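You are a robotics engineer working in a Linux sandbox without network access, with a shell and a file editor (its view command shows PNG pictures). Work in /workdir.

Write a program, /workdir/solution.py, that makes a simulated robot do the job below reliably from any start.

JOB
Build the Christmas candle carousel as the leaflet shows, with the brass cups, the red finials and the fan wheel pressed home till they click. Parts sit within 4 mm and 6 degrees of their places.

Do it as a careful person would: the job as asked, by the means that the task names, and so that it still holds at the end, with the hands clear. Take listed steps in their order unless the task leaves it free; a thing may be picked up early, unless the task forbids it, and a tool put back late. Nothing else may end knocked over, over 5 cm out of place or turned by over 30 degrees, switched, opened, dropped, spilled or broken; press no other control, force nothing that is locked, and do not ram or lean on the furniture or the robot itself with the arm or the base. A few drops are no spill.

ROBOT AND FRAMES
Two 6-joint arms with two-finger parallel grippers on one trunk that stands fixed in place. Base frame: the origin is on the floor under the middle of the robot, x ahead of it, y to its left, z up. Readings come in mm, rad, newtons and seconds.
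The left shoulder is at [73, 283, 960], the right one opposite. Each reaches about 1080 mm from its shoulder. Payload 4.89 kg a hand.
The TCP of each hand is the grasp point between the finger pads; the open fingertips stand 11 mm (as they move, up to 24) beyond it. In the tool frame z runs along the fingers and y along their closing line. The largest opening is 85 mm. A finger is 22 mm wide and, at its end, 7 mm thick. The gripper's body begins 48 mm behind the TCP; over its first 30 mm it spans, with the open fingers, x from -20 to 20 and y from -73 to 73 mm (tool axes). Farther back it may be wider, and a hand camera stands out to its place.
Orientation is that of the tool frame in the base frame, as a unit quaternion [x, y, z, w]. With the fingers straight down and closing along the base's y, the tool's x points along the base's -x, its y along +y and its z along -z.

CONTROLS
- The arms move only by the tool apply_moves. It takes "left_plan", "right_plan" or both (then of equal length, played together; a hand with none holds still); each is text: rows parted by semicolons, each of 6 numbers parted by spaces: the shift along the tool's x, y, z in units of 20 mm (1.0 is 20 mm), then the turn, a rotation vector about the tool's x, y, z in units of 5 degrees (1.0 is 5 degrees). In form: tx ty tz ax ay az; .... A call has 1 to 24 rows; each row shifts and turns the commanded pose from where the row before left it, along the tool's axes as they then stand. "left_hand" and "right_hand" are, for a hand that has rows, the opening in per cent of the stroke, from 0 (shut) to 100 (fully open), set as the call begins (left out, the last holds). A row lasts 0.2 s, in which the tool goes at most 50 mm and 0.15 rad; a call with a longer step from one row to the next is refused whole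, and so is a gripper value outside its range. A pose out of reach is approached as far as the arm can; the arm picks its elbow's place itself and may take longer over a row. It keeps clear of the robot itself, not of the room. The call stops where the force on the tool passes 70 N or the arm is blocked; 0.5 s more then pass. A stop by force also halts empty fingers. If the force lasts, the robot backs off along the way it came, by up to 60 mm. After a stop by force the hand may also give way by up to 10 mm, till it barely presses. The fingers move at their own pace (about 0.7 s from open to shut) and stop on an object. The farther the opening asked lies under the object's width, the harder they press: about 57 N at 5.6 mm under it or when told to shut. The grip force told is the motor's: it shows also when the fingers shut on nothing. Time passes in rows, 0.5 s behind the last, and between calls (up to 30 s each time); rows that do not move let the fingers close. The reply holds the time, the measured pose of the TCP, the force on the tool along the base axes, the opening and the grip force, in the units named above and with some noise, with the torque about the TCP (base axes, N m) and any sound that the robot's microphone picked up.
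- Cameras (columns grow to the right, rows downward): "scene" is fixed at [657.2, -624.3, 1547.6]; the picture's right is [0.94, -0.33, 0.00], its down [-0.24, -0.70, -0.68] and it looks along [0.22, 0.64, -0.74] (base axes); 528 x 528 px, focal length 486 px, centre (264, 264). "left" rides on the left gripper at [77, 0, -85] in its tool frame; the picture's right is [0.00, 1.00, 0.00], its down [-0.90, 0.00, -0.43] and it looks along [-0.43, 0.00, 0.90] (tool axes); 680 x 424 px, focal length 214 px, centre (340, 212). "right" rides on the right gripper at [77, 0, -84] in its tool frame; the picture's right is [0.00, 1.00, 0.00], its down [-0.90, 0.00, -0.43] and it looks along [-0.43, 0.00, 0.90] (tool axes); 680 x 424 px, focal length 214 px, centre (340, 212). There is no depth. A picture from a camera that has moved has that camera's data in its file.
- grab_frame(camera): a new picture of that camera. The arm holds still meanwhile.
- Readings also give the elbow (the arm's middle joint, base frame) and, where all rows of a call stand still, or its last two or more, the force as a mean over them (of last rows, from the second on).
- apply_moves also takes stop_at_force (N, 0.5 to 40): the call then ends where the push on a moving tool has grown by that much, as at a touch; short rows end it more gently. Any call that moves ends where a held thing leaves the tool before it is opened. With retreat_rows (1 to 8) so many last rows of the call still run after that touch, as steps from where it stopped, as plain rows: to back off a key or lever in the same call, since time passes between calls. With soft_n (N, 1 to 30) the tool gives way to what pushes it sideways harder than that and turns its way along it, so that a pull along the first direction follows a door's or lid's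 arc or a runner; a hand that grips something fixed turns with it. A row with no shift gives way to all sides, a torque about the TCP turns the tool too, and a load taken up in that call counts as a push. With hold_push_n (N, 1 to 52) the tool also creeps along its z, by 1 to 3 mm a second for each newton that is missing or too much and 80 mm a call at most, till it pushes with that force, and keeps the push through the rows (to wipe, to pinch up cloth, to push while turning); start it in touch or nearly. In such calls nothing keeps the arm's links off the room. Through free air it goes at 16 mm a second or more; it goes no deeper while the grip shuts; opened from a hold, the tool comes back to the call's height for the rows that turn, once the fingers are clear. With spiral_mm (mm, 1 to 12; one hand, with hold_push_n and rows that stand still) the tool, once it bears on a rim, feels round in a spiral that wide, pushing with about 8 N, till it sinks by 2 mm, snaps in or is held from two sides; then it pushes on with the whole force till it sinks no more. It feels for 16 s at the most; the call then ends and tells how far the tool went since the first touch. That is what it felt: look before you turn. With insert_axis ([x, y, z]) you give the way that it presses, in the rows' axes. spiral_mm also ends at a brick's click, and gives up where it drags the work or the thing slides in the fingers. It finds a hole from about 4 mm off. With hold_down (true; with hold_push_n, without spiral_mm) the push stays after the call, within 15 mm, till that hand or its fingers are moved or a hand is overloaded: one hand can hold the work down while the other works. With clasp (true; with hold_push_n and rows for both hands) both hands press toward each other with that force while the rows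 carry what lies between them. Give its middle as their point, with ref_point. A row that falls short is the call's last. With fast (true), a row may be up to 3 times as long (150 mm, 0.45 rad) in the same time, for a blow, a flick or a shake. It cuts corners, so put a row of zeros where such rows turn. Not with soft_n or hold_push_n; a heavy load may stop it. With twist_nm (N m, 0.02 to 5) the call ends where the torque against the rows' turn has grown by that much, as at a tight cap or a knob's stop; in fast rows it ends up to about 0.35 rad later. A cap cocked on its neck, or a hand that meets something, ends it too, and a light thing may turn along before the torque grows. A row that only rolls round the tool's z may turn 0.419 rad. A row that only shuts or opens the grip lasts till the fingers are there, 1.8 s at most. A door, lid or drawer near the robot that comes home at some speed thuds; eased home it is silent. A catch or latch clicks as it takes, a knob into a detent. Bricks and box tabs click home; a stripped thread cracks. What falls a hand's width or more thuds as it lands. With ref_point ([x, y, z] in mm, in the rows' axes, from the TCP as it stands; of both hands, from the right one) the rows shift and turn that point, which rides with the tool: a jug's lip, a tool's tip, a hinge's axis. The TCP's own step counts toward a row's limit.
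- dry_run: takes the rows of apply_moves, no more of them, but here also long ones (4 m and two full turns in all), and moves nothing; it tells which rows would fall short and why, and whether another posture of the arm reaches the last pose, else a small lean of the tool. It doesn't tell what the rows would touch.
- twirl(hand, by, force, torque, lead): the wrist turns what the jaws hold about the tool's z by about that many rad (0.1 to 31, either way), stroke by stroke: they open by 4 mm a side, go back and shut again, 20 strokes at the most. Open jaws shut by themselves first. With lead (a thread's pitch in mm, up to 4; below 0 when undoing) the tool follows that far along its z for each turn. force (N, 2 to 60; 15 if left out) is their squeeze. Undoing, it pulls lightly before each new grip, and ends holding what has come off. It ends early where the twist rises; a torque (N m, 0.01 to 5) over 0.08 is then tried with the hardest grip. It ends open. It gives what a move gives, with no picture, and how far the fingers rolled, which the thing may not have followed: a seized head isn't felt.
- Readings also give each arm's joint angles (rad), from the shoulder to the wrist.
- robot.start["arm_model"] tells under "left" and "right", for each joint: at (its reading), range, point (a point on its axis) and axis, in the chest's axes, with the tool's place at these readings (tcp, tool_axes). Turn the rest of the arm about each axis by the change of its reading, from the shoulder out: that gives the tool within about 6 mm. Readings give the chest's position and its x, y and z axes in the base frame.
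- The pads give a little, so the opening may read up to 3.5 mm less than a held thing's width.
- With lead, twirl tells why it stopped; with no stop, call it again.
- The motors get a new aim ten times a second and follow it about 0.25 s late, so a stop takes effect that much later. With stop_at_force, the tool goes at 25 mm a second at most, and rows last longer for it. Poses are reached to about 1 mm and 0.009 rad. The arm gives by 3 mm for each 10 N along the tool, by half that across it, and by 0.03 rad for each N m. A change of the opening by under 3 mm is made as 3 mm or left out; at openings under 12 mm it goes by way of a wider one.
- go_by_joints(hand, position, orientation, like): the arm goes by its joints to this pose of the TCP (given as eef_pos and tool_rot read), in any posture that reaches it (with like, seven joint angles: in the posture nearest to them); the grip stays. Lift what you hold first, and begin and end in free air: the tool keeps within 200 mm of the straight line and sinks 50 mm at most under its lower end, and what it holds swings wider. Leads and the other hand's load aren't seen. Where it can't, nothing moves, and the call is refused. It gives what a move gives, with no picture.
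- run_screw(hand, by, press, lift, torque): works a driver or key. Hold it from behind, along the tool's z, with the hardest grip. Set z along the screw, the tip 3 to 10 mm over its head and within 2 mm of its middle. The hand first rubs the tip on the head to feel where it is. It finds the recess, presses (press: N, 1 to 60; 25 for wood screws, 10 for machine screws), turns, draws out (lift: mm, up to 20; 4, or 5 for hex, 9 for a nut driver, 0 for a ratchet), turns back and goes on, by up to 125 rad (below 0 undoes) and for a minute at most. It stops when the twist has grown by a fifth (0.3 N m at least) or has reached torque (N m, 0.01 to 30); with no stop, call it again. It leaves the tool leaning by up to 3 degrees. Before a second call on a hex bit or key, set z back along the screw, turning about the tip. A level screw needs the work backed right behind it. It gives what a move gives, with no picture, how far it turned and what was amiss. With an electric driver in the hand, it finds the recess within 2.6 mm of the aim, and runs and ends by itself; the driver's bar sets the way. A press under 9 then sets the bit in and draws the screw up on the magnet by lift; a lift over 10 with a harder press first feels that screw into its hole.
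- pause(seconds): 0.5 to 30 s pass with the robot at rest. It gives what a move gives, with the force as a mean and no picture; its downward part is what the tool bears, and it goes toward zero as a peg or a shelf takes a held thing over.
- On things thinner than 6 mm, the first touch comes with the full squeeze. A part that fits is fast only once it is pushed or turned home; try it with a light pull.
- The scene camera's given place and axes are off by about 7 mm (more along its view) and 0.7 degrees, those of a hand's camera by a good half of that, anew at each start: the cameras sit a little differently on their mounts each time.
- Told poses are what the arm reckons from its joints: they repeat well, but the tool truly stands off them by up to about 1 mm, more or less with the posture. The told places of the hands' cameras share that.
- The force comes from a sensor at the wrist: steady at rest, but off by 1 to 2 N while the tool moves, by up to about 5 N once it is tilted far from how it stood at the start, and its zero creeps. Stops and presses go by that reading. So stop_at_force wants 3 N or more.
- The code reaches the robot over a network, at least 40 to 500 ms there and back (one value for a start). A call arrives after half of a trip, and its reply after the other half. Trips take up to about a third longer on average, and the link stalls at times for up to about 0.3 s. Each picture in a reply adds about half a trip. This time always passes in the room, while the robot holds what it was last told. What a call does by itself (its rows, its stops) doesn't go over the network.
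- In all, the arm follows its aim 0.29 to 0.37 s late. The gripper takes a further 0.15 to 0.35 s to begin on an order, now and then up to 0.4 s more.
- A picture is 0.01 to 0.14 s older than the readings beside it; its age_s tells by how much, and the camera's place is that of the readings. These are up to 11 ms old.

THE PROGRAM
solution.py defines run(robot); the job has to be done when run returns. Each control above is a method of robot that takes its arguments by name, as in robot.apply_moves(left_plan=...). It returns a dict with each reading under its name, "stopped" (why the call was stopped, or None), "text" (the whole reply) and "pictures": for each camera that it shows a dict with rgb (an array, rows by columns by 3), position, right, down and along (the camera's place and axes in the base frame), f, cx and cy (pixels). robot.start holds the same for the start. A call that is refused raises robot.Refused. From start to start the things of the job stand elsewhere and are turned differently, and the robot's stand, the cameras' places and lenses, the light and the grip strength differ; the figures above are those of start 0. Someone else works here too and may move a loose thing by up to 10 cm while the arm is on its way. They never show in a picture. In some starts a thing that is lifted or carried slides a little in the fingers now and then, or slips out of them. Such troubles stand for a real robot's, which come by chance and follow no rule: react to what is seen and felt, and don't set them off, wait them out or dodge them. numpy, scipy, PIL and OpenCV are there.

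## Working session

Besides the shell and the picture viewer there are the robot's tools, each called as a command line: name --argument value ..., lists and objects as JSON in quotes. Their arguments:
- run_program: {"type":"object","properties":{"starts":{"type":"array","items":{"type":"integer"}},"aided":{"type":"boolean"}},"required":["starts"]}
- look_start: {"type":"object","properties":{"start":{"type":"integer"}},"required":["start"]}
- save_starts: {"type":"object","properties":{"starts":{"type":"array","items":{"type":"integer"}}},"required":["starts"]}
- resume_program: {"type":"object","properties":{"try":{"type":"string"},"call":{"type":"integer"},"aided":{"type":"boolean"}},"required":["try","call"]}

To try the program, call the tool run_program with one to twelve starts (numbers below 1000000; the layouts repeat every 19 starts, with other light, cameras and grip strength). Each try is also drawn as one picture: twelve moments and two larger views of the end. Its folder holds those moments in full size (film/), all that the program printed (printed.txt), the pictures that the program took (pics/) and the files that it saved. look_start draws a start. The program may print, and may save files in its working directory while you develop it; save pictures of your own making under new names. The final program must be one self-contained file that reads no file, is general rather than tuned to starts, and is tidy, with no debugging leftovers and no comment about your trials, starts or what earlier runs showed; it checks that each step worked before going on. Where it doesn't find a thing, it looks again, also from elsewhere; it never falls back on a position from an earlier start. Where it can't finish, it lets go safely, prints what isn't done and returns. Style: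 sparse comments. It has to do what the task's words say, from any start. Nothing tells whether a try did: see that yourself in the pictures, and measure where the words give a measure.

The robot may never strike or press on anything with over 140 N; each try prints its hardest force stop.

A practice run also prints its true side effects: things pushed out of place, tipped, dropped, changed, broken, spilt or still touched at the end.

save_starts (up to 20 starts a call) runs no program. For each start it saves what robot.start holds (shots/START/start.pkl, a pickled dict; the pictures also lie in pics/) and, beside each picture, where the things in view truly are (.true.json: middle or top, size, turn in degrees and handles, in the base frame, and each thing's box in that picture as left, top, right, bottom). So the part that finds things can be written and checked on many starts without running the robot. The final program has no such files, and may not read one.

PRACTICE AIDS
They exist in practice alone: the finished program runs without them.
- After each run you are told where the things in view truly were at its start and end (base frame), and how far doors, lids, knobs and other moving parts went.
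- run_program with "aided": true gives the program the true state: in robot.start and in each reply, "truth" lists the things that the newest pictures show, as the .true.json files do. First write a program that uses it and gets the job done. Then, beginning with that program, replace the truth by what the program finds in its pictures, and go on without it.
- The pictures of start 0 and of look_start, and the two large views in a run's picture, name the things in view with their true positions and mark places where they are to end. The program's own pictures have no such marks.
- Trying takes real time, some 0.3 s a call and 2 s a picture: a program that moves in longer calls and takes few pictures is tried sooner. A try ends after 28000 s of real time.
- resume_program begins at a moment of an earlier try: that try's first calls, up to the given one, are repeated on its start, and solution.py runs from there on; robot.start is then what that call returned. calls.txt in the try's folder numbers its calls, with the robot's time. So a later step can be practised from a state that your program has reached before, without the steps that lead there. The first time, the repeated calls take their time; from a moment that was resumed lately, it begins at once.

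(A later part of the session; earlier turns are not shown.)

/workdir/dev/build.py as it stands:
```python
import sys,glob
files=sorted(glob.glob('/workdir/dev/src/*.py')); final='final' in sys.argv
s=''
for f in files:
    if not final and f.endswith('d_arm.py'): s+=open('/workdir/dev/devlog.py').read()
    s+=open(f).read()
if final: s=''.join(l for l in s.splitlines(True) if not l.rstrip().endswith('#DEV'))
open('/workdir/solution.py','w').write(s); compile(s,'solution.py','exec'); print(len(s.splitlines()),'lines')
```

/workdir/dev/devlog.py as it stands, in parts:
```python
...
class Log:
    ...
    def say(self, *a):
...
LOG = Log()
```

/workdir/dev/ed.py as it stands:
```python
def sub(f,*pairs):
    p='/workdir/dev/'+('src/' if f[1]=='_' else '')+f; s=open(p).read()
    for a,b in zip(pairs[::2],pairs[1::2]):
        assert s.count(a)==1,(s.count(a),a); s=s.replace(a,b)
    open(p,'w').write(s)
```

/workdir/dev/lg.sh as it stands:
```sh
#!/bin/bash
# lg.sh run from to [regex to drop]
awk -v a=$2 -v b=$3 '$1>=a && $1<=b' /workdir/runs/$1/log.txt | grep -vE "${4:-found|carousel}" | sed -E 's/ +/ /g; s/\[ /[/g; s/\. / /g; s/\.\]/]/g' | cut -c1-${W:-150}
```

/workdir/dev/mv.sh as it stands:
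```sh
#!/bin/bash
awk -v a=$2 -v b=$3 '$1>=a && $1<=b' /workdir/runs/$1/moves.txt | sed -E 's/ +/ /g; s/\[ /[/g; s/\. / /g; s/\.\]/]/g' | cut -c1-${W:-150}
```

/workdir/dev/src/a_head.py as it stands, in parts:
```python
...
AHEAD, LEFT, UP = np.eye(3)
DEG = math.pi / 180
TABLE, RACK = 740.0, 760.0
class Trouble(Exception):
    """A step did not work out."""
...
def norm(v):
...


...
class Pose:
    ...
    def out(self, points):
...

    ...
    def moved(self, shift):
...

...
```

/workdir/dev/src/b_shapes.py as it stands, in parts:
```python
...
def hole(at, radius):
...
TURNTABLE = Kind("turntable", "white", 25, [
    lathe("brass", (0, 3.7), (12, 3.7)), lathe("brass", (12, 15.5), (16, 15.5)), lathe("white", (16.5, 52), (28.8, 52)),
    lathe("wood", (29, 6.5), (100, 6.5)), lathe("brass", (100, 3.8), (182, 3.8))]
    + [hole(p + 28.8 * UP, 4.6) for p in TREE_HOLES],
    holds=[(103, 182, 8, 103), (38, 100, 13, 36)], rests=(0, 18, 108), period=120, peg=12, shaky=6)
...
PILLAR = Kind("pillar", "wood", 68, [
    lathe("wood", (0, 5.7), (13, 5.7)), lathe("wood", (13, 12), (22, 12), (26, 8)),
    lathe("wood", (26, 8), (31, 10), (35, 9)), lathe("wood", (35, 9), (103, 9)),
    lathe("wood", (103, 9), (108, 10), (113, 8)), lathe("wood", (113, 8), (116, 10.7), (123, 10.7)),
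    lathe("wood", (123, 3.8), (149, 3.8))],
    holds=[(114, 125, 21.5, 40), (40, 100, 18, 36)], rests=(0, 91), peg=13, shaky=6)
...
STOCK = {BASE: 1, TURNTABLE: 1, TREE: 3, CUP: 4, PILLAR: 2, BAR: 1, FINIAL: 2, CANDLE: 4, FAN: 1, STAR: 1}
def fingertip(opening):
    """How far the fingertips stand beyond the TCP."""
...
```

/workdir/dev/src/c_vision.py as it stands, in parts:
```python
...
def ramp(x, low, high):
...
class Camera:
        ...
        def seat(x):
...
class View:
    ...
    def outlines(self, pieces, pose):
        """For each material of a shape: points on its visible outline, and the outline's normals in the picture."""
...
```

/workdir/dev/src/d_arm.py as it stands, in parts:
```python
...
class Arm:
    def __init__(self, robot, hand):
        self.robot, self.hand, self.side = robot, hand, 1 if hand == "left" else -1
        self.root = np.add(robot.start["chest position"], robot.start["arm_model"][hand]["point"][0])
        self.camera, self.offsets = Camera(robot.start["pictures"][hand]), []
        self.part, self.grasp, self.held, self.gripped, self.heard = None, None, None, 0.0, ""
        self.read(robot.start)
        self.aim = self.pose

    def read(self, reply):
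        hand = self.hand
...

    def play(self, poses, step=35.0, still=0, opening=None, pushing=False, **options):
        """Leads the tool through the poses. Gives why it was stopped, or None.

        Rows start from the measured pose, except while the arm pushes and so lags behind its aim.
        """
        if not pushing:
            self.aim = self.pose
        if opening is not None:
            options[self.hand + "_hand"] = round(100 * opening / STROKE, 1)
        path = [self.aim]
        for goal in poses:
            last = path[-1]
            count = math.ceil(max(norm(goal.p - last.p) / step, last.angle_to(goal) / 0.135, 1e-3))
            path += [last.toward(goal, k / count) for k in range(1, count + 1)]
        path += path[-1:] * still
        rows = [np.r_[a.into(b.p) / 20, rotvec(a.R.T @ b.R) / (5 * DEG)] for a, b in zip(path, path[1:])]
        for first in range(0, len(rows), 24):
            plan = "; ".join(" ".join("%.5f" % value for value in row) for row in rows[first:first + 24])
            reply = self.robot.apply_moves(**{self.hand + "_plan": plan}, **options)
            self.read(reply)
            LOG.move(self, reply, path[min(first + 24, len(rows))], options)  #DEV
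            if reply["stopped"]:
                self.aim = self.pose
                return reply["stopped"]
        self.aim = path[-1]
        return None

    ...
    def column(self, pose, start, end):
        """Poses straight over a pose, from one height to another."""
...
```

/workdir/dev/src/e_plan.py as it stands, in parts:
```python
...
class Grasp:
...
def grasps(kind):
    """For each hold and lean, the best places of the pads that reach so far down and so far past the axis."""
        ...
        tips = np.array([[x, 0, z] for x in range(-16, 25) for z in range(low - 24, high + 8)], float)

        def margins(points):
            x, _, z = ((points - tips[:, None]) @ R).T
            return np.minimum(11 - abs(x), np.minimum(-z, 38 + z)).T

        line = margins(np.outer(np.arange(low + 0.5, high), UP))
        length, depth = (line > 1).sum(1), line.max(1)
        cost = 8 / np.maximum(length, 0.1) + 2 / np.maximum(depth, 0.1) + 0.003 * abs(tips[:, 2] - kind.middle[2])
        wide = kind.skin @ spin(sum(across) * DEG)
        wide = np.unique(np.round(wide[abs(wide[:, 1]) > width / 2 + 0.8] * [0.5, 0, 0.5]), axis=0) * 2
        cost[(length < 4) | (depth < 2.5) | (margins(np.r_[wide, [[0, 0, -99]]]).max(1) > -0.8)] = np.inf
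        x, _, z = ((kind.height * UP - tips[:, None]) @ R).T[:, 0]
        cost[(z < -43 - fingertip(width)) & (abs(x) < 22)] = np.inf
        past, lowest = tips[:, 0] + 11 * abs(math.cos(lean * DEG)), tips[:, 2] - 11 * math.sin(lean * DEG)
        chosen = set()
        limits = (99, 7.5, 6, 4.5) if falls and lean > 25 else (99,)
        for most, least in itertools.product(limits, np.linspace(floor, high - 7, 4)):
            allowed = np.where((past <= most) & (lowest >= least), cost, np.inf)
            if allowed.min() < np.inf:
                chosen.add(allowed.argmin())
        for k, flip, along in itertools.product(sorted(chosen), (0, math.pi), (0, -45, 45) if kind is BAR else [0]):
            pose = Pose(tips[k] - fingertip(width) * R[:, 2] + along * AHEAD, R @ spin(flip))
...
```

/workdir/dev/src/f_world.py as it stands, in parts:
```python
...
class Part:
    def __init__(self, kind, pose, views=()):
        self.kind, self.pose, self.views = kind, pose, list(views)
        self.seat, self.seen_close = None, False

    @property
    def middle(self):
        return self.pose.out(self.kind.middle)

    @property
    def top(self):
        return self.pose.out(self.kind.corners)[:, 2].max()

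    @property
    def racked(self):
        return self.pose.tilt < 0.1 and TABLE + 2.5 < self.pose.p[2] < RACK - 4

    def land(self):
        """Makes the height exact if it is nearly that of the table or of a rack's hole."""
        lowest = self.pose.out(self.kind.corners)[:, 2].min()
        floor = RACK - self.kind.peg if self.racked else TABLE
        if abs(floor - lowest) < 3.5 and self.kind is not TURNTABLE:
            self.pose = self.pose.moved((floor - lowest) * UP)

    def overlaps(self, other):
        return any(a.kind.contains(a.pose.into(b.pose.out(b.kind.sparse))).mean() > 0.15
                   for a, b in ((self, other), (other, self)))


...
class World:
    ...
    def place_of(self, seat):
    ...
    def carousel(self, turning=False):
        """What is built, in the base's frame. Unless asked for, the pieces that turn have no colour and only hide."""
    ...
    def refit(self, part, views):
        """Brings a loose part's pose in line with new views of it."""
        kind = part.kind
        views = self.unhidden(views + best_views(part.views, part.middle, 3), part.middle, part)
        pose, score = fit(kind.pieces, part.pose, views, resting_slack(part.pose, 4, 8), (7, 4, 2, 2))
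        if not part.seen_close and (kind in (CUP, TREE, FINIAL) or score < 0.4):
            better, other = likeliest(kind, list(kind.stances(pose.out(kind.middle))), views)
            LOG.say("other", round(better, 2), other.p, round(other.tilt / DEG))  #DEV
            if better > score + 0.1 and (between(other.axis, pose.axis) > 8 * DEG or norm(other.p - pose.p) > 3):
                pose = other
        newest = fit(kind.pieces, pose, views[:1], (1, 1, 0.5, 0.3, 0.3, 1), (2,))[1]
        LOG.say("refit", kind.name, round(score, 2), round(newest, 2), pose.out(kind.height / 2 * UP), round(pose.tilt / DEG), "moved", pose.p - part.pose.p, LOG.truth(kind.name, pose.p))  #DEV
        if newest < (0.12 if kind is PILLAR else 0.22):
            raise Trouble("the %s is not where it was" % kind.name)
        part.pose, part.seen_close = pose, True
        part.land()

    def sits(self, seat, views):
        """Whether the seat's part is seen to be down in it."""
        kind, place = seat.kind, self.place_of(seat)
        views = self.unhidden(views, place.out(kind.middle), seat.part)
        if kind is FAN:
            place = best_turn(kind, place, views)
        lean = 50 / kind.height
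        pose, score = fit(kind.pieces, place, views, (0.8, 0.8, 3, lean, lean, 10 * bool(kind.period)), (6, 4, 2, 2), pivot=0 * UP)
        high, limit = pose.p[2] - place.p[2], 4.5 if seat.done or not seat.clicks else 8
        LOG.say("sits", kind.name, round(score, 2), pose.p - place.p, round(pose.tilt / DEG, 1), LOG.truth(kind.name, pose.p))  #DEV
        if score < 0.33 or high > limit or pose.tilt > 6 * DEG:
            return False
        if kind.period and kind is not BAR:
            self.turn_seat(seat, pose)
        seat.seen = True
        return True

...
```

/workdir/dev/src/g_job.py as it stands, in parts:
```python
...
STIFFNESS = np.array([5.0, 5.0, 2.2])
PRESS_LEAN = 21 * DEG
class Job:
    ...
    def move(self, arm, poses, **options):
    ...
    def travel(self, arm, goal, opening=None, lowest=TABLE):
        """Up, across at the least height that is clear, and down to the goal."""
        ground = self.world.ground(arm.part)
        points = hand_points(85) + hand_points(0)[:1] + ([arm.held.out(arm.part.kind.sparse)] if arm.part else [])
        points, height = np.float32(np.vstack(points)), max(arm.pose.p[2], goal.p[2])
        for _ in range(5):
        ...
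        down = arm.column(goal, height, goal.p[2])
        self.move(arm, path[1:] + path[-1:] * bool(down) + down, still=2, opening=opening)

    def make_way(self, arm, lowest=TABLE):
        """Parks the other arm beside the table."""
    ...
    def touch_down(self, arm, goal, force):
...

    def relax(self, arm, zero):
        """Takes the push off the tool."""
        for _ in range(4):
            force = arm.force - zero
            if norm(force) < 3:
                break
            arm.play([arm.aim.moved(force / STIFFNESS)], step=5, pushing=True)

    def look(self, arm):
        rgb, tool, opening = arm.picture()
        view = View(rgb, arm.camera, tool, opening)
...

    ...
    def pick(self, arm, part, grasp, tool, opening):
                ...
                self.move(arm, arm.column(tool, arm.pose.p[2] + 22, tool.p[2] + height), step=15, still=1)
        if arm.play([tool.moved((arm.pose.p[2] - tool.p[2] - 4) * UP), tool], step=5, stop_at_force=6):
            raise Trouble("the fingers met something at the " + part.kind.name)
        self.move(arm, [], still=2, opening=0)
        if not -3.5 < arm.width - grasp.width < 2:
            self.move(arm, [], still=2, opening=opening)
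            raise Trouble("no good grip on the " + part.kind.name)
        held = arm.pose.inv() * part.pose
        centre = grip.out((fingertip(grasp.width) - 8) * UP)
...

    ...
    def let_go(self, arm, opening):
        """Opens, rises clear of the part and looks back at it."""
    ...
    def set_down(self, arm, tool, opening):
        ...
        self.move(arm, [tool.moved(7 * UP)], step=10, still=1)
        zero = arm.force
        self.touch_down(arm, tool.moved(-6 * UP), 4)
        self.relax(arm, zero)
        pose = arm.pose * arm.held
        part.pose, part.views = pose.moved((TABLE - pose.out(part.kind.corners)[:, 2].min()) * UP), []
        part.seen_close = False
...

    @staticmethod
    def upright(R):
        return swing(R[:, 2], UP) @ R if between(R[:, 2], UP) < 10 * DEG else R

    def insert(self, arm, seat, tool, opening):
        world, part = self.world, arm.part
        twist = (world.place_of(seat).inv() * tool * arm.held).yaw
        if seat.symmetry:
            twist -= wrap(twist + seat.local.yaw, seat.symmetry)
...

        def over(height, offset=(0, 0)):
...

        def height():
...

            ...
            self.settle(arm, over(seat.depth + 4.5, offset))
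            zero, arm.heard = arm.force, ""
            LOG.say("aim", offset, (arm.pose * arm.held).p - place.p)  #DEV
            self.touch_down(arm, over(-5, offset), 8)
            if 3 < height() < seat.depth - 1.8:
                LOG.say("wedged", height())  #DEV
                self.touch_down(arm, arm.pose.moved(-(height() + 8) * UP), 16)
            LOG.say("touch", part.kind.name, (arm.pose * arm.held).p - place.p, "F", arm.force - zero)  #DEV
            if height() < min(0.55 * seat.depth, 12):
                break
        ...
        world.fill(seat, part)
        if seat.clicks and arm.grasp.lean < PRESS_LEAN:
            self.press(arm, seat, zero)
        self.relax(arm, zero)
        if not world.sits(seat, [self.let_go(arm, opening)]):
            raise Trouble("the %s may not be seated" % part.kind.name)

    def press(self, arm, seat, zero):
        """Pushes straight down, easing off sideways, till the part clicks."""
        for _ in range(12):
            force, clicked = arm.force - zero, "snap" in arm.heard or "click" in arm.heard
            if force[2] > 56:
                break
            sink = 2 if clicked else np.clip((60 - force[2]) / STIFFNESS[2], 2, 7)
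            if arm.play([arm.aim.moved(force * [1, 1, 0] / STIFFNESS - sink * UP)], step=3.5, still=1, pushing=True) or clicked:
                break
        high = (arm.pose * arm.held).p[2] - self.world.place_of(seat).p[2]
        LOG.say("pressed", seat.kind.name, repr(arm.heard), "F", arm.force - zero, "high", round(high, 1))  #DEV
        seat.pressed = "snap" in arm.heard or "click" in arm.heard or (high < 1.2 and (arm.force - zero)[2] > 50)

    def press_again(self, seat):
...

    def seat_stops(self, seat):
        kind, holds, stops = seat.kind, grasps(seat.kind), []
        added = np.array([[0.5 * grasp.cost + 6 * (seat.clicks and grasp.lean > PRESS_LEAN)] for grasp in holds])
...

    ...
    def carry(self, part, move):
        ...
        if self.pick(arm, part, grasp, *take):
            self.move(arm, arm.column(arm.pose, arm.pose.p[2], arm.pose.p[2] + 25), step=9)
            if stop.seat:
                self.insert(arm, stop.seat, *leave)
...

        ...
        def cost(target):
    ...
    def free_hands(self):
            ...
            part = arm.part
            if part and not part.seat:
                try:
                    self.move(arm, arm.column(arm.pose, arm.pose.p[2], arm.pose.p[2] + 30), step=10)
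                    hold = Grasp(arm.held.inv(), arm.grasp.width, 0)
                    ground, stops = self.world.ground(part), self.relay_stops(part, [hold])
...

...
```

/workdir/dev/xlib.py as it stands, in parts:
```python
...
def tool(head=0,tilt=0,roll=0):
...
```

```bash
cd /workdir/dev; python3 - <<'E'
from ed import sub
sub('e_plan.py',
'''        cost[(length < 4) | (depth < 2.5) | (margins(np.r_[wide, [[0, 0, -99]]]).max(1) > -0.8)] = np.inf
        x, _, z = ((kind.height * UP - tips[:, None]) @ R).T[:, 0]
        cost[(z < -43 - fingertip(width)) & (abs(x) < 22)] = np.inf
''',
'''        x, _, z = ((np.r_[[kind.height * UP], wide] - tips[:, None]) @ R).T
        pinched = ((z < 0.8) & (abs(x) < np.where(z < -38, 19, 11.8)))[1:].any(0)
        on_palm = (z[0] < -43 - fingertip(width)) & (abs(x[0]) < 22)
        cost[(length < 4) | (depth < 2.5) | pinched | on_palm] = np.inf
''',
'''        cost = 8 / np.maximum(length, 0.1) + 2''','''        cost = 8 / np.clip(length, 0.1, 16) + 2''')
sub('f_world.py',
'''        self.seat, self.seen_close = None, False
''','''        self.seat, self.seen_close, self.racked = None, False, False
''',
'''    @property
    def racked(self):
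        return self.pose.tilt < 0.1 and TABLE + 2.5 < self.pose.p[2] < RACK - 4

    def land(self):
        """Makes the height exact if it is nearly that of the table or of a rack's hole."""
        lowest = self.pose.out(self.kind.corners)[:, 2].min()
        floor = RACK - self.kind.peg if self.racked else TABLE
        if abs(floor - lowest) < 3.5 and self.kind is not TURNTABLE:
''','''    def land(self, racks):
        """Makes the height exact if it is nearly that of the table or of a rack's hole."""
        lowest = self.pose.out(self.kind.corners)[:, 2].min()
        inside = any(cv2.pointPolygonTest(np.float32(rack[:4, :2]), self.pose.p[:2], False) > 0 for rack in racks)
        self.racked = self.pose.tilt < 0.1 and lowest < RACK - 4 and (inside or lowest > TABLE + 3)
        floor = RACK - self.kind.peg if self.racked else TABLE
        if abs(floor - lowest) < 4.5 and self.kind is not TURNTABLE:
''',
'''        part.land()

''','''        part.land(self.racks)

''',
'''                part.land()
''','''                part.land(self.racks)
''',
'''        if newest < (0.12 if kind is PILLAR else 0.22):
''','''        in_sight = sum(len(points) for _, points, _ in views[0].outlines(kind.pieces, pose))
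        if newest < (0.12 if kind is PILLAR else 0.22) * ramp(in_sight, 25, 60):
''',
'''        lean = 50 / kind.height
''','''        lean = 50 / max(kind.height, kind.radius / 2)
''',
'''4.5 if seat.done or not seat.clicks else 8''','''8 if kind is PILLAR or seat.clicks and not seat.pressed else 4.5''')
sub('d_arm.py',
'''    def play(self, poses''','''    @property
    def clicked(self):
        return "snap" in self.heard or "click" in self.heard

    def play(self, poses''')
sub('g_job.py',
'''    def look(self, arm):
''','''    def lift(self, arm, rise, zero):
        """Raises the held part, unless its weight shows that it is fast in the carousel."""
        start = arm.pose
        self.move(arm, arm.column(start, start.p[2], start.p[2] + min(rise, 25)), step=9, still=1)
        if (arm.force - zero)[2] < -3.4:
            self.move(arm, [start], step=4, still=1)
            arm.part.pose = arm.pose * arm.held
            self.let_go(arm, arm.grasp.width + 9)
            raise Trouble("the part is held fast")
        if rise > 27:
            self.move(arm, arm.column(arm.pose, arm.pose.p[2], start.p[2] + rise), step=12, still=1)

    def look(self, arm):
''',
'''        if arm.play([tool.moved((arm.pose.p[2] - tool.p[2] - 4) * UP), tool], step=5, stop_at_force=6):
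            raise Trouble("the fingers met something at the " + part.kind.name)
        self.move(arm, [], still=2, opening=0)
        if not -3.5 < arm.width - grasp.width < 2:
            self.move(arm, [], still=2, opening=opening)
            raise Trouble("no good grip on the " + part.kind.name)
''','''        arm.zero = arm.force
        met = arm.play([tool.moved((arm.pose.p[2] - tool.p[2] - 4) * UP), tool], step=5, stop_at_force=6)
        if not met:
            self.move(arm, [], still=2, opening=0)
        if met or not -3.5 < arm.width - grasp.width < 2:
            self.move(arm, [], still=2, opening=opening)
            self.distrust(part.kind, grasp)
            raise Trouble("no good grip on the " + part.kind.name)
''',
'''    def seat_stops(self, seat):
''','''    @staticmethod
    def distrust(kind, failed):
        for grasp in grasps(kind):
            if grasp.width == failed.width:
                grasp.cost += 0.8 * math.exp(-abs(grasp.lean - failed.lean) / 0.25)

    def seat_stops(self, seat):
''',
'''            self.move(arm, arm.column(arm.pose, arm.pose.p[2], arm.pose.p[2] + 25), step=9)
''','''            self.lift(arm, 25)
''',
'''                    self.move(arm, arm.column(arm.pose, arm.pose.p[2], arm.pose.p[2] + 30), step=10)
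''','''                    self.lift(arm, 25)
''',
'''            zero, arm.heard = arm.force, ""
            LOG.say("aim"''','''            arm.zero, arm.heard = arm.force, ""
            LOG.say("aim"''',
'''            if 3 < height() < seat.depth - 1.8:''','''            if 3 < height() < seat.depth - 1.8 and not arm.clicked:''',
'''"F", arm.force - zero)  #DEV
            if height() < min(0.55 * seat.depth, 12):''','''"F", arm.push)  #DEV
            if arm.clicked or height() < min(0.55 * seat.depth, 12):''',
'''            self.relax(arm, zero)
            self.move(arm, arm.column(arm.pose, arm.pose.p[2], over(seat.depth + 24).p[2]), step=9, still=1)
''','''            self.relax(arm)
            self.lift(arm, seat.depth + 24 - height())
''',
'''        if seat.clicks and arm.grasp.lean < PRESS_LEAN:
            self.press(arm, seat, zero)
        self.relax(arm, zero)
''','''        if seat.clicks and (arm.clicked or arm.grasp.lean < PRESS_LEAN):
            self.press(arm, seat)
        self.relax(arm)
''',
'''    def press(self, arm, seat, zero):
        """Pushes straight down, easing off sideways, till the part clicks."""
        for _ in range(12):
            force, clicked = arm.force - zero, "snap" in arm.heard or "click" in arm.heard
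            if force[2] > 56:
                break
            sink = 2 if clicked else np.clip((60 - force[2]) / STIFFNESS[2], 2, 7)
            if arm.play([arm.aim.moved(force * [1, 1, 0] / STIFFNESS - sink * UP)], step=3.5, still=1, pushing=True) or clicked:
                break
        high = (arm.pose * arm.held).p[2] - self.world.place_of(seat).p[2]
        LOG.say("pressed", seat.kind.name, repr(arm.heard), "F", arm.force - zero, "high", round(high, 1))  #DEV
        seat.pressed = "snap" in arm.heard or "click" in arm.heard or (high < 1.2 and (arm.force - zero)[2] > 50)
''','''    def press(self, arm, seat):
        """Pushes straight down, easing off sideways, till the part clicks and is felt to be home."""
        for _ in range(12):
            if arm.push[2] > (6 if arm.clicked else 56):
                break
            sink = 2.5 if arm.clicked else np.clip((60 - arm.push[2]) / STIFFNESS[2], 2, 7)
            if arm.play([arm.aim.moved(arm.push * [1, 1, 0] / STIFFNESS - sink * UP)], step=3.5, still=1, pushing=True):
                break
        high = (arm.pose * arm.held).p[2] - self.world.place_of(seat).p[2]
        LOG.say("pressed", seat.kind.name, repr(arm.heard), "F", arm.push, "high", round(high, 1))  #DEV
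        seat.pressed = arm.clicked or (high < 1.2 and arm.push[2] > 50)
''',
'''            zero, arm.heard = arm.force, ""
            self.press(arm, seat, zero)
            self.relax(arm, zero)
''','''            arm.heard = ""
            self.press(arm, seat)
            self.relax(arm)
''',
'''    def relax(self, arm, zero):
        """Takes the push off the tool."""
        for _ in range(4):
            force = arm.force - zero
            if norm(force) < 3:
                break
            arm.play([arm.aim.moved(force / STIFFNESS)], step=5, pushing=True)
''','''    def relax(self, arm):
        """Takes the push off the tool."""
        for _ in range(4):
            if norm(arm.push) > 3:
                arm.play([arm.aim.moved(arm.push / STIFFNESS)], step=5, pushing=True)
''',
'''    def lift(self, arm, rise, zero):''','''    def lift(self, arm, rise):''',
'''        if (arm.force - zero)[2] < -3.4:''','''        if arm.push[2] < -3.4:''',
'''        zero = arm.force
        self.touch_down(arm, tool.moved(-6 * UP), 4)
        self.relax(arm, zero)
''','''        arm.zero = arm.force
        self.touch_down(arm, tool.moved(-6 * UP), 4)
        self.relax(arm)
''',
'''        zero = arm.force
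        self.touch_down(arm, tool.moved(-8 * UP), 5)
        pushed = arm.aim.moved(-(13 - (arm.force - zero)[2]) / STIFFNESS[2] * UP)
''','''        arm.zero = arm.force
        self.touch_down(arm, tool.moved(-8 * UP), 5)
        pushed = arm.aim.moved(-(13 - arm.push[2]) / STIFFNESS[2] * UP)
''',
'''        self.move(arm, path[1:] + path[-1:] * bool(down) + down, still=2, opening=opening)
''','''        self.move(arm, path[1:] + path[-1:] * bool(down) + down, still=2, opening=opening)
        arm.zero = arm.force
''')
sub('d_arm.py','''        self.aim = self.pose

    def read''','''        self.aim, self.zero = self.pose, self.force

    def read''',
'''    @property
    def clicked(self):''','''    @property
    def push(self):
        """The force on the tool, less what was last read in free air."""
        return self.force - self.zero

    @property
    def clicked(self):''')
E
grep -n "zero" src/*.py; cat dv.py | head -20; python3 - <<'E'
from dv import *
for k in STOCK: print(k.name,len(grasps(k)), sorted({(g.width,round(g.lean/DEG)) for g in grasps(k)}))
E
```

```text
src/c_vision.py:85:        self.racks = np.zeros_like(self.blind)
src/c_vision.py:123:        mask = np.zeros(self.rgb.shape[:2], np.uint8)
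src/c_vision.py:158:        painted, codes, found = np.zeros_like(self.blind), {}, {}
src/c_vision.py:238:        step = np.zeros(6)
src/c_vision.py:282:    turns, likeness = pose.R @ np.array([spin(a) for a in angles]), np.zeros(len(angles))
src/c_vision.py:307:        self.table = cv2.fillConvexPoly(np.zeros_like(self.bare), cv2.convexHull(cv2.findNonZero(self.bare)), 1)
src/c_vision.py:316:            total = np.zeros(self.SHAPE + (3,), np.float32)
src/c_vision.py:335:        known = np.zeros_like(self.bare)
src/c_vision.py:359:            shape = cv2.fillConvexPoly(np.zeros((2 * size + 1,) * 2, np.float32), cv2.convexHull(cells + size), 1)
src/d_arm.py:54:        self.aim, self.zero = self.pose, self.force
src/d_arm.py:65:        return self.force - self.zero
src/e_plan.py:10:        heights = np.zeros(self.shape.prod(), np.uint8)
src/e_plan.py:128:        self.opening, widths = np.zeros(room.shape, int), np.array([[grasp.width] for grasp in self.holds])
src/f_world.py:56:        self.base, self.survey, self.fixed = None, None, np.zeros((0, 3))
src/f_world.py:111:            front = [hulls[k] for k in np.flatnonzero(nearer & (middles[:, 2] > point[2]))]
src/f_world.py:215:        racks = skin(self.racks, 3.0) if self.racks else np.zeros((0, 3))
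src/g_job.py:15:        self.keep_out, self.target, self.mishaps = np.zeros((0, 3)), None, 0
src/g_job.py:53:        arm.zero = arm.force
src/g_job.py:140:        arm.zero = arm.force
src/g_job.py:189:        arm.zero = arm.force
src/g_job.py:225:            arm.zero, arm.heard = arm.force, ""
src/g_job.py:441:        arm.zero = arm.force
import time,sys,pickle,os,glob
for f in sorted(glob.glob('/workdir/dev/src/*.py'))+['/workdir/dev/devlog.py']: exec(compile(open(f).read(),f,'exec'))
from data import *; from view import *
np.set_printoptions(precision=1,suppress=True,linewidth=170)
KINDS={k.name:k for k in STOCK}
def told(p):
    u,_,vt=np.linalg.svd(np.c_[p['right'],p['down'],p['along']]); return Pose(p['position'],u@vt)
def views_of(L,sel=lambda e:True):
    V=[]
    for h in HANDS:
        E=[e for e in L if e['cam']==h]
        cam=Camera(E[0]['pic']); cam.calibrate([e['pic']['rgb'] for e in E if e['last'][h+'_width']>84])
        off=np.median([(told(e['pic'])*MOUNT.inv()).p-e['last'][h+'_eef_pos'] for e in E],0)
        for e in E:
            if sel(e): v=View(e['pic']['rgb'],cam,(told(e['pic'])*MOUNT.inv()).moved(-off),e['last'][h+'_width']); v.e=e; V.append(v)
    return V
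def draw(view,things,z=1,col=(255,0,255)):
    im=cv2.resize(np.uint8(view.rgb),None,fx=z,fy=z,interpolation=cv2.INTER_CUBIC)
    for pieces,pose in things:
        for tone,P,n in view.outlines(pieces,pose):
base 0 []
turntable 476 [(8, 0), (8, 10), (8, 20), (8, 30), (8, 38), (8, 45), (8, 52), (8, 59), (8, 75), (8, 90), (8, 105), (8, 128), (13, 10), (13, 20), (13, 30), (13, 38), (13, 45), (13, 52), (13, 59), (13, 75), (13, 90), (13, 105), (13, 128)]
tree 152 [(27, 0), (27, 10), (27, 20), (27, 30), (27, 38), (27, 45), (27, 52), (27, 59), (27, 75), (27, 90), (27, 105), (27, 128)]
cup 148 [(21, 0), (21, 10), (21, 20), (21, 30), (21, 38), (21, 45), (21, 52), (21, 59), (21, 75), (21, 90), (21, 105), (21, 128)]
pillar 266 [(18, 20), (18, 30), (18, 38), (18, 45), (18, 52), (18, 59), (18, 75), (18, 90), (18, 105), (18, 128), (22, 0), (22, 10), (22, 20), (22, 30), (22, 38), (22, 45), (22, 52), (22, 59), (22, 75), (22, 90), (22, 105), (22, 128)]
cross bar 192 [(26, 0), (26, 10), (26, 20), (26, 30), (26, 38), (26, 45), (26, 52), (26, 59)]
finial 184 [(20, 0), (20, 10), (20, 20), (20, 30), (20, 38), (20, 45), (20, 52), (20, 59), (20, 75), (20, 90), (20, 105), (20, 128)]
candle 244 [(14, 0), (14, 10), (14, 20), (14, 30), (14, 38), (14, 45), (14, 52), (14, 59), (14, 75), (14, 90), (14, 105), (14, 128)]
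fan wheel 64 [(32, 0), (32, 10), (32, 20), (32, 30), (32, 38), (32, 45), (32, 52), (32, 59)]
star 276 [(6, 0), (6, 10), (6, 20), (6, 30), (6, 38), (6, 45), (6, 52), (6, 59), (6, 75), (6, 90), (6, 105), (6, 128), (15, 30), (15, 38), (15, 45), (15, 52), (15, 59), (15, 75), (15, 90), (15, 105), (15, 128)]
```

```bash
cd /workdir/dev; python3 - <<'E'
from ed import sub
sub('g_job.py',
'''            if part and not part.seat:
                try:
                    self.lift(arm, 25)
''','''            if part and not part.seat and not arm.clicked:
                try:
                    self.move(arm, arm.column(arm.pose, arm.pose.p[2], arm.pose.p[2] + 25), step=10)
''',
'''        arm.zero = arm.force
        met =''','''        arm.zero, arm.heard = arm.force, ""
        met =''',
'''            arm.heard = ""
            self.press(arm, seat)
''','''            self.press(arm, seat)
''')
E
python3 fake.py 1 10 | tail -3; grep "PLAN pillar" cache_1.txt cache_10.txt | cut -c1-100; python3 build.py
```

```text
1  parts 20 carries 26 bad 0 sim 654 cpu 39
The carousel is built.
10  parts 20 carries 27 bad 0 sim 712 cpu 39
cache_1.txt:0 16 PLAN pillar t0 left lean 0 c1.0 [800. 351. 862.] t0 r-43 s646 40 -> SEAT [761. -68.
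cache_1.txt:0 17 PLAN pillar t0 left lean 0 c1.0 [801. 291. 860.] t0 r-0 s655 40 -> SEAT [775.  92. 
cache_10.txt:0 50 PLAN pillar t0 left lean 0 c1.0 [844. 265. 859.] t0 r51 s701 40 -> SEAT [827.  31.
cache_10.txt:0 50 PLAN pillar t0 left lean 20 c1.0 [831. 325. 828.] t20 r4 s590 36 -> SEAT [ 793. -1
1821 lines
```

run_program --starts '[11,12,13,16,17,18]' --aided true

```text
start 11: the program ran to its end; ended at 1398 s after 662 calls; force stops 0; side effects: none; picture: runs/013_start11/film.png
truly, at the start (base frame, mm): carousel base middle [921.0, 96.0, 750.0], turned -105.0 degrees; turntable middle [1061.0, -140.0, 827.0], turned 90.0 degrees; fir tree middle [730.0, 492.0, 772.0], turned 98.0 degrees; fir tree middle [719.0, 160.0, 772.0], turned 94.0 degrees; fir tree middle [741.0, 238.0, 772.0], turned 139.0 degrees; pillar middle [808.0, 427.0, 821.0], turned -87.0 degrees; pillar middle [811.0, 367.0, 821.0], turned -87.0 degrees; cross bar middle [672.0, 124.0, 747.0], turned 94.0 degrees; candle middle [834.0, -77.0, 778.0], turned -81.0 degrees; candle middle [844.0, -138.0, 778.0], turned -81.0 degrees; candle middle [854.0, -199.0, 778.0], turned -81.0 degrees; candle middle [864.0, -260.0, 778.0], turned -81.0 degrees; star middle [744.0, 57.0, 770.0], turned -92.0 degrees; finial middle [671.0, 391.0, 750.0], turned -113.0 degrees; finial middle [842.0, -400.0, 750.0], turned 73.0 degrees; candle cup middle [695.0, -163.0, 754.0], turned -33.0 degrees
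truly, at the end (base frame, mm): carousel base middle [767.0, 70.0, 750.0], turned -104.0 degrees; turntable middle [767.0, 70.0, 839.0], turned 136.0 degrees; fir tree middle [792.0, 95.0, 800.0], turned -74.0 degrees; fir tree middle [733.0, 78.0, 800.0], turned 77.0 degrees; fir tree middle [777.0, 36.0, 800.0], turned -158.0 degrees; pillar middle [787.0, 147.0, 821.0], turned -116.0 degrees; pillar middle [748.0, -8.0, 821.0], turned -128.0 degrees; cross bar middle [767.0, 70.0, 877.0], turned 76.0 degrees; candle middle [846.0, 99.0, 799.0], turned -93.0 degrees; candle middle [688.0, 40.0, 799.0], turned -85.0 degrees; candle middle [822.0, 6.0, 799.0], turned -96.0 degrees; candle middle [712.0, 133.0, 799.0], turned -107.0 degrees; star middle [767.0, 69.0, 970.0], turned -104.0 degrees; finial middle [787.0, 147.0, 898.0], turned 168.0 degrees; finial middle [748.0, -8.0, 898.0], turned -160.0 degrees; candle cup middle [846.0, 100.0, 765.0], turned -12.0 degrees
74 TROUBLE the cross bar is not where it was
The carousel is built.

start 12: the program ran to its end; ended at 1119 s after 542 calls; force stops 0; side effects: none; picture: runs/013_start12/film.png
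truly, at the start (base frame, mm): carousel base middle [935.0, 95.0, 750.0], turned 103.0 degrees; turntable middle [960.0, -285.0, 831.0], turned 46.0 degrees; fir tree middle [744.0, 231.0, 772.0], turned 89.0 degrees; fir tree middle [687.0, 345.0, 772.0], turned -7.0 degrees; fir tree middle [666.0, 253.0, 772.0], turned -80.0 degrees; pillar middle [793.0, 425.0, 821.0], turned -90.0 degrees; pillar middle [793.0, 365.0, 821.0], turned -90.0 degrees; cross bar middle [732.0, 44.0, 747.0], turned 122.0 degrees; candle middle [809.0, -107.0, 778.0], turned -90.0 degrees; candle middle [809.0, -169.0, 778.0], turned -90.0 degrees; candle middle [809.0, -231.0, 778.0], turned -90.0 degrees; candle middle [809.0, -293.0, 778.0], turned -90.0 degrees; star middle [716.0, 546.0, 770.0], turned 71.0 degrees; finial middle [769.0, 170.0, 750.0], turned 170.0 degrees; finial middle [691.0, -238.0, 750.0], turned -13.0 degrees; candle cup middle [700.0, -298.0, 754.0], turned -169.0 degrees
truly, at the end (base frame, mm): carousel base middle [764.0, 45.0, 750.0], turned 103.0 degrees; turntable middle [764.0, 44.0, 839.0], turned 45.0 degrees; fir tree middle [730.0, 36.0, 800.0], turned 93.0 degrees; fir tree middle [773.0, 78.0, 800.0], turned -98.0 degrees; fir tree middle [789.0, 20.0, 800.0], turned -10.0 degrees; pillar middle [745.0, 123.0, 821.0], turned -156.0 degrees; pillar middle [782.0, -33.0, 821.0], turned -112.0 degrees; cross bar middle [764.0, 44.0, 877.0], turned 103.0 degrees; candle middle [819.0, 107.0, 799.0], turned 164.0 degrees; candle middle [685.0, 76.0, 799.0], turned -98.0 degrees; candle middle [707.0, -18.0, 799.0], turned -56.0 degrees; candle middle [841.0, 13.0, 799.0], turned -74.0 degrees; star middle [764.0, 45.0, 970.0], turned -76.0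 degrees; finial middle [745.0, 123.0, 898.0], turned 14.0 degrees; finial middle [782.0, -33.0, 898.0], turned -173.0 degrees; candle cup middle [842.0, 13.0, 765.0], turned -153.0 degrees
The carousel is built.

start 13: the program ran to its end; ended at 1158 s after 621 calls; force stops 0; side effects: none; picture: runs/013_start13/film.png
truly, at the start (base frame, mm): carousel base middle [925.0, 33.0, 750.0], turned -85.0 degrees; turntable middle [989.0, -302.0, 827.0], turned -121.0 degrees; fir tree middle [739.0, 457.0, 772.0], turned -121.0 degrees; fir tree middle [665.0, 367.0, 772.0], turned 74.0 degrees; fir tree middle [700.0, 60.0, 772.0], turned 122.0 degrees; pillar middle [793.0, 375.0, 821.0], turned -90.0 degrees; pillar middle [793.0, 315.0, 821.0], turned -90.0 degrees; cross bar middle [682.0, 18.0, 747.0], turned -78.0 degrees; candle middle [803.0, -184.0, 778.0], turned -90.0 degrees; candle middle [802.0, -246.0, 778.0], turned -90.0 degrees; candle middle [802.0, -308.0, 778.0], turned -90.0 degrees; candle middle [802.0, -370.0, 778.0], turned -90.0 degrees; star middle [675.0, 302.0, 770.0], turned -47.0 degrees; finial middle [769.0, 147.0, 750.0], turned -66.0 degrees; finial middle [768.0, -9.0, 750.0], turned 41.0 degrees; candle cup middle [870.0, -209.0, 754.0], turned -129.0 degrees
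truly, at the end (base frame, mm): carousel base middle [764.0, 0.0, 750.0], turned -85.0 degrees; turntable middle [764.0, 0.0, 839.0], turned -87.0 degrees; fir tree middle [780.0, 31.0, 800.0], turned 97.0 degrees; fir tree middle [729.0, -2.0, 800.0], turned 65.0 degrees; fir tree middle [783.0, -30.0, 800.0], turned -154.0 degrees; pillar middle [757.0, 79.0, 821.0], turned -164.0 degrees; pillar middle [771.0, -80.0, 821.0], turned -122.0 degrees; cross bar middle [764.0, 0.0, 877.0], turned -85.0 degrees; candle middle [699.0, -54.0, 799.0], turned -85.0 degrees; candle middle [829.0, 53.0, 799.0], turned -67.0 degrees; candle middle [691.0, 42.0, 799.0], turned -104.0 degrees; candle middle [837.0, -43.0, 799.0], turned -72.0 degrees; star middle [764.0, 0.0, 970.0], turned -86.0 degrees; finial middle [757.0, 79.0, 898.0], turned 25.0 degrees; finial middle [771.0, -80.0, 898.0], turned -29.0 degrees; candle cup middle [837.0, -43.0, 765.0], turned -125.0 degrees
67 TROUBLE the finial is not where it was
The carousel is built.

start 16: the program ran to its end; ended at 1106 s after 593 calls; force stops 0; side effects: none; picture: runs/013_start16/film.png
truly, at the start (base frame, mm): carousel base middle [948.0, 134.0, 750.0], turned 103.0 degrees; turntable middle [968.0, -65.0, 837.0], turned -83.0 degrees; fir tree middle [677.0, 475.0, 772.0], turned -61.0 degrees; fir tree middle [672.0, 540.0, 772.0], turned -163.0 degrees; fir tree middle [676.0, 43.0, 772.0], turned 49.0 degrees; pillar middle [793.0, 475.0, 821.0], turned -90.0 degrees; pillar middle [793.0, 415.0, 821.0], turned -90.0 degrees; cross bar middle [786.0, 132.0, 747.0], turned -89.0 degrees; candle middle [815.0, -36.0, 778.0], turned -90.0 degrees; candle middle [815.0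, -98.0, 778.0], turned -90.0 degrees; candle middle [815.0, -160.0, 778.0], turned -90.0 degrees; candle middle [815.0, -222.0, 778.0], turned -90.0 degrees; star middle [689.0, 406.0, 770.0], turned 31.0 degrees; finial middle [846.0, 613.0, 750.0], turned -110.0 degrees; finial middle [944.0, -164.0, 750.0], turned -124.0 degrees; candle cup middle [699.0, -169.0, 754.0], turned 98.0 degrees
truly, at the end (base frame, mm): carousel base middle [763.0, 106.0, 750.0], turned 104.0 degrees; turntable middle [763.0, 106.0, 839.0], turned -76.0 degrees; fir tree middle [729.0, 98.0, 800.0], turned 171.0 degrees; fir tree middle [773.0, 140.0, 800.0], turned 64.0 degrees; fir tree middle [788.0, 81.0, 800.0], turned 141.0 degrees; pillar middle [783.0, 28.0, 821.0], turned -159.0 degrees; pillar middle [743.0, 184.0, 821.0], turned -114.0 degrees; cross bar middle [763.0, 106.0, 877.0], turned -76.0 degrees; candle middle [842.0, 76.0, 799.0], turned -64.0 degrees; candle middle [818.0, 170.0, 799.0], turned 162.0 degrees; candle middle [684.0, 136.0, 799.0], turned -100.0 degrees; candle middle [708.0, 43.0, 799.0], turned -60.0 degrees; star middle [764.0, 106.0, 970.0], turned -76.0 degrees; finial middle [743.0, 184.0, 898.0], turned 80.0 degrees; finial middle [783.0, 29.0, 898.0], turned 27.0 degrees; candle cup middle [842.0, 76.0, 765.0], turned 142.0 degrees
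149 TROUBLE the tree slipped out
The carousel is built.

start 17: the program ran to its end; ended at 944 s after 461 calls; force stops 0; side effects: none; picture: runs/013_start17/film.png
truly, at the start (base frame, mm): carousel base middle [935.0, -16.0, 750.0], turned 43.0 degrees; turntable middle [963.0, -262.0, 837.0], turned -80.0 degrees; fir tree middle [676.0, 192.0, 772.0], turned -21.0 degrees; fir tree middle [839.0, 399.0, 772.0], turned -126.0 degrees; fir tree middle [688.0, 336.0, 772.0], turned 47.0 degrees; pillar middle [793.0, 325.0, 821.0], turned -90.0 degrees; pillar middle [793.0, 265.0, 821.0], turned -90.0 degrees; cross bar middle [750.0, -8.0, 747.0], turned -89.0 degrees; candle middle [813.0, -207.0, 778.0], turned -85.0 degrees; candle middle [819.0, -269.0, 778.0], turned -85.0 degrees; candle middle [824.0, -331.0, 778.0], turned -85.0 degrees; candle middle [830.0, -392.0, 778.0], turned -85.0 degrees; star middle [867.0, 258.0, 770.0], turned -155.0 degrees; finial middle [707.0, 116.0, 750.0], turned 89.0 degrees; finial middle [685.0, -54.0, 750.0], turned -101.0 degrees; candle cup middle [723.0, -216.0, 752.0], turned -98.0 degrees
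truly, at the end (base frame, mm): carousel base middle [766.0, 13.0, 750.0], turned 44.0 degrees; turntable middle [766.0, 13.0, 839.0], turned -79.0 degrees; fir tree middle [789.0, -13.0, 800.0], turned 71.0 degrees; fir tree middle [778.0, 46.0, 800.0], turned -177.0 degrees; fir tree middle [732.0, 6.0, 801.0], turned 47.0 degrees; pillar middle [793.0, 325.0, 821.0], turned -90.0 degrees; pillar middle [793.0, 265.0, 821.0], turned -90.0 degrees; cross bar middle [785.0, 537.0, 747.0], turned 30.0 degrees; candle middle [813.0, -207.0, 778.0], turned -85.0 degrees; candle middle [819.0, -269.0, 778.0], turned -85.0 degrees; candle middle [824.0, -331.0, 778.0], turned -85.0 degrees; candle middle [830.0, -392.0, 778.0], turned -85.0 degrees; star middle [867.0, 258.0, 770.0], turned -155.0 degrees; finial middle [870.0, 173.0, 750.0], turned 90.0 degrees; finial middle [859.0, -140.0, 750.0], turned 90.0 degrees; candle cup middle [753.0, 96.0, 765.0], turned 12.0 degrees
121 TROUBLE the part is held fast
248 TROUBLE the cup is not where it was
339 TROUBLE no good grip on the cup
390 TROUBLE the cup can't be reached
426 TROUBLE the cup can't be reached
459 TROUBLE the cup can't be reached
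Not done: cup, pillar, pillar, cross bar, finial, finial, candle, candle, candle, candle, fan wheel, star

start 18: the program ran to its end; ended at 1295 s after 700 calls; force stops 0; side effects: none; picture: runs/013_start18/film.png
truly, at the start (base frame, mm): carousel base middle [911.0, -20.0, 750.0], turned -95.0 degrees; turntable middle [955.0, -356.0, 831.0], turned 76.0 degrees; fir tree middle [747.0, 405.0, 772.0], turned 6.0 degrees; fir tree middle [700.0, 430.0, 751.0], turned -149.0 degrees; fir tree middle [734.0, 97.0, 772.0], turned -52.0 degrees; pillar middle [762.0, 336.0, 821.0], turned -91.0 degrees; pillar middle [760.0, 276.0, 821.0], turned -91.0 degrees; cross bar middle [750.0, 0.0, 747.0], turned -95.0 degrees; candle middle [809.0, -207.0, 778.0], turned -90.0 degrees; candle middle [809.0, -269.0, 778.0], turned -90.0 degrees; candle middle [809.0, -331.0, 778.0], turned -90.0 degrees; candle middle [809.0, -393.0, 778.0], turned -90.0 degrees; star middle [770.0, 151.0, 770.0], turned 160.0 degrees; finial middle [694.0, -5.0, 750.0], turned 76.0 degrees; finial middle [652.0, -340.0, 750.0], turned -141.0 degrees; candle cup middle [744.0, -128.0, 754.0], turned -179.0 degrees
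truly, at the end (base frame, mm): carousel base middle [777.0, 11.0, 750.0], turned -94.0 degrees; turntable middle [777.0, 11.0, 839.0], turned 25.0 degrees; fir tree middle [797.0, 40.0, 800.0], turned -84.0 degrees; fir tree middle [742.0, 14.0, 800.0], turned -34.0 degrees; fir tree middle [791.0, -21.0, 800.0], turned 24.0 degrees; pillar middle [771.0, -69.0, 821.0], turned -136.0 degrees; pillar middle [783.0, 91.0, 821.0], turned -178.0 degrees; cross bar middle [777.0, 11.0, 877.0], turned -94.0 degrees; candle middle [704.0, -32.0, 799.0], turned -90.0 degrees; candle middle [849.0, 54.0, 799.0], turned -73.0 degrees; candle middle [712.0, 64.0, 799.0], turned -101.0 degrees; candle middle [842.0, -42.0, 799.0], turned -83.0 degrees; star middle [777.0, 11.0, 970.0], turned 86.0 degrees; finial middle [783.0, 91.0, 898.0], turned 168.0 degrees; finial middle [771.0, -69.0, 898.0], turned -175.0 degrees; candle cup middle [705.0, -32.0, 765.0], turned -160.0 degrees
103 TROUBLE the turntable is not where it was
137 TROUBLE the turntable is not where it was
The carousel is built.
```

```bash
cd /workdir/dev; ./lg.sh 013_start17 105 122; ./mv.sh 013_start17 112 121; ./lg.sh 013_start17 240 459 'sits|carousel|found [^c]|found c[ar]|hole|aim|other'
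```

```text
105 33 refit turntable 0.9 0.92 [964 -261.7 835.5] 0 moved [0.2 0.1 -0.4] | true [963 -262 837] y-80 t0
107 33 picked turntable right lean 20 w 8.0 err [0.1 0 0.3]
111 33 slid turntable 0.045 [1.5 0 -3 ] 0 at [768.5 12.5 875.3] | true [768 12 857] y-76 t0
111 33 hole [0 -0 -0]
113 33 aim (0, 0) [0.1 0.1 20.7]
114 33 touch turntable [0.6 0.4 20.6] F [3.3 1.1 -11.2]
121 33 TROUBLE the part is held fast
112 236.0 r [765.8 11.5 896.4] e [-0.5 -0.1 2.6] 0.1 F [-1.5 -0.4 5.1] w 8.0 
113 237.2 r [766.2 11.7 896.5] e [-0.1 0.1 4.2] 0.1 F [-3 -0.9 12.6] w 8.0 
114 238.6 r [766 11.9 896.4] e [-0.3 0.3 25.6] 0.4 F [0.3 0.2 1.4] w 8.0 stopped in row 4 (right hand): the force on the tool changed by as muc {'stop
115 239.7 r [766.8 12.1 896.7] e [0.1 -0 5.4] 0.5 F [-2.6 -0.4 9.1] w 8.0 
116 240.7 r [766.8 12.2 896.7] e [0.1 -0 7 ] 0.5 F [-3 -1.3 12.5] w 8.0 
117 242.1 r [766.9 12 904.2] e [0.1 -0.2 -7.6] 0.2 F [0 -0.1 -1.2] w 8.0 
118 243.4 r [766.7 12.1 897.2] e [-0.1 -0.1 0.5] 0.2 F [0 -0.1 -0.5] w 8.0 
119 245.2 r [766.8 12.1 897.2] e [0.1 0 0 ] 0.0 F [-0.1 -0.5 0.6] w 16.8 {'right_hand': 20.0}
120 248.0 r [766.8 12 997.3] e [0 -0.1 -0.7] 0.0 F [0 0 0] w 16.8 
242 57 cost cup [[3, 3, 3], [3, 3, 3], [6, 6, 7]]
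242 57 PLAN cup t0 left lean 0 c0.8 [698 -118 779] t0 r0 s727 39 -> SEAT [757 96 789] t0 r32 s661 39
248 57 gone cup [698.4 -118.3 758 ]
248 57 refit cup 0.69 0.0 [699.1 -118.8 754.2] 0 moved [0.7 -0.5 -0.1] 
248 57 TROUBLE the cup is not where it was
280 72 found cup 0.7 [956.2 -399.9 754.3] 0 
280 72 found cup 0.67 [723.5 -215.9 752.4] 48 | true [723 -216 752] y-98 t48
280 72 found cup 0.49 [681.4 -146.7 754.3] 108 
280 75 cost cup [[3, 3, 3], [7, 7, 7], [15, 15, 15]]
280 75 PLAN cup t0 right lean 10 c0.9 [955 -400 781] t10 r-5 s746 39 -> SEAT [849 -4 791] t10 r-10 s742 39
282 75 refit cup 0.73 0.86 [956.7 -400 752.9] 0 moved [0.5 -0.1 -1.4] 
284 76 refit cup 0.76 0.86 [956.9 -399.9 752.8] 0 moved [0.2 0.1 -1.5] 
286 76 picked cup right lean 10 w 20.8 err [0.6 -0 0.6]
290 76 held cup 0.015 [0.5 0 1 ] 0 at [850.6 -2.9 797.9] 
295 76 touch cup [-0.1 0.2 1.6] F [0.3 0.1 2 ]
297 76 pressed cup 'snap' F [-1.1 -1.4 21.7] high -0.1
303 78 cost cup [[7, 7], [15, 15]]
303 78 PLAN cup t48 left lean 20 c2.1 [700 -208 776] t29 r-6 s704 39 -> SEAT [754 96 799] t20 r-82 s650 39
309 79 refit cup 0.73 0.85 [723.2 -215.2 750.6] 47 moved [-0.3 1.3 -2 ] | true [723 -216 752] y-98 t48
311 79 refit cup 0.73 0.76 [723.2 -215.3 750.4] 47 moved [0 0 -2.2] | true [723 -216 752] y-98 t48
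313 79 picked cup left lean 20 w 20.8 err [0.3 0 0.5]
317 79 slid cup 0.095 [0.5 0 2.5] 0 at [755.4 95.1 799.3] | true [755 93 800] y11 t1
320 79 touch cup [0.6 -0.2 -1.1] F [-1.1 1.2 6.7]
321 79 pressed cup 'snap' F [-3.5 -0.1 22.3] high -2.3
325 81 cost cup [[15]]
325 81 PLAN cup t108 right lean 59 c2.8 [677 -119 766] t49 r-62 s651 39 -> spot t0 [675 -265 777] t59 r28 s444 39
331 82 refit cup 0.43 0.6 [679.9 -144.1 757.7] 0 moved [-3.8 16.2 -15.2] 
331 82 cost cup [[3]]
331 82 PLAN cup t0 right lean 0 c0.8 [680 -144 782] t0 r-7 s569 39 -> SEAT [778 -70 789] t0 r-57 s691 39
334 82 refit cup 0.53 0.54 [680.5 -144.6 754.7] 0 moved [0.6 -0.5 -3 ] 
336 82 refit cup 0.5 0.4 [681.2 -144.3 752.6] 0 moved [0.7 0.3 -1.7] 
339 82 TROUBLE no good grip on the cup
371 96 found cup 0.46 [681.4 -146.4 754.2] 107 
371 98 cost cup [[15]]
371 98 PLAN cup t107 right lean 59 c2.8 [684 -119 766] t48 r-47 s702 39 -> spot t0 [672 -208 777] t59 r33 s467 39
374 99 refit cup 0.35 0.81 [681.1 -143.9 753.7] 180 moved [0.9 16.1 9.7] 
374 100 cost cup [[99]]
374 101 PLAN finial t88 right lean 90 c1.0 [749 -148 770] t2 r10 s640 38 -> spot t90 [864 -140 769] t0 r10 s743 38
377 101 refit finial 0.74 0.8 [745.3 -147.6 748.7] 87 moved [0.2 -0.1 -2.1] | true [744 -148 750] y90 t90
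379 101 refit finial 0.76 0.85 [745.4 -147.6 748.4] 86 moved [0.2 -0.1 -2.6] | true [744 -148 750] y90 t90
381 101 picked finial right lean 90 w 19.6 err [0 0 -0]
385 101 slid finial 0.193 [-0.5 0 3 ] 0 at [860.9 -139.8 774.7] | true [860 -140 773] y112 t94
387 101 down finial [0 0 -2.2]
390 101 refit finial 0.82 0.83 [860.5 -139.8 748 ] 89 moved [0.4 0.4 -2.2] | true [859 -140 750] y90 t90
390 102 cost cup [[99]]
390 102 TROUBLE the cup can't be reached
423 115 found cup 0.47 [680.1 -146 754.3] 107 
423 117 cost cup [[18]]
423 117 PLAN cup t107 right lean 105 c1.2 [692 -137 770] t2 r154 s592 39 -> spot t105 [678 -209 770] t0 r7 s542 39
426 117 refit cup 0.43 0.78 [681.1 -144.6 754.8] 180 moved [11.5 10.1 10.5] 
426 118 cost cup [[99]]
426 118 TROUBLE the cup can't be reached
459 132 found cup 0.52 [681.1 -144.5 754.3] 180 
459 133 cost cup [[99]]
459 133 TROUBLE the cup can't be reached
```

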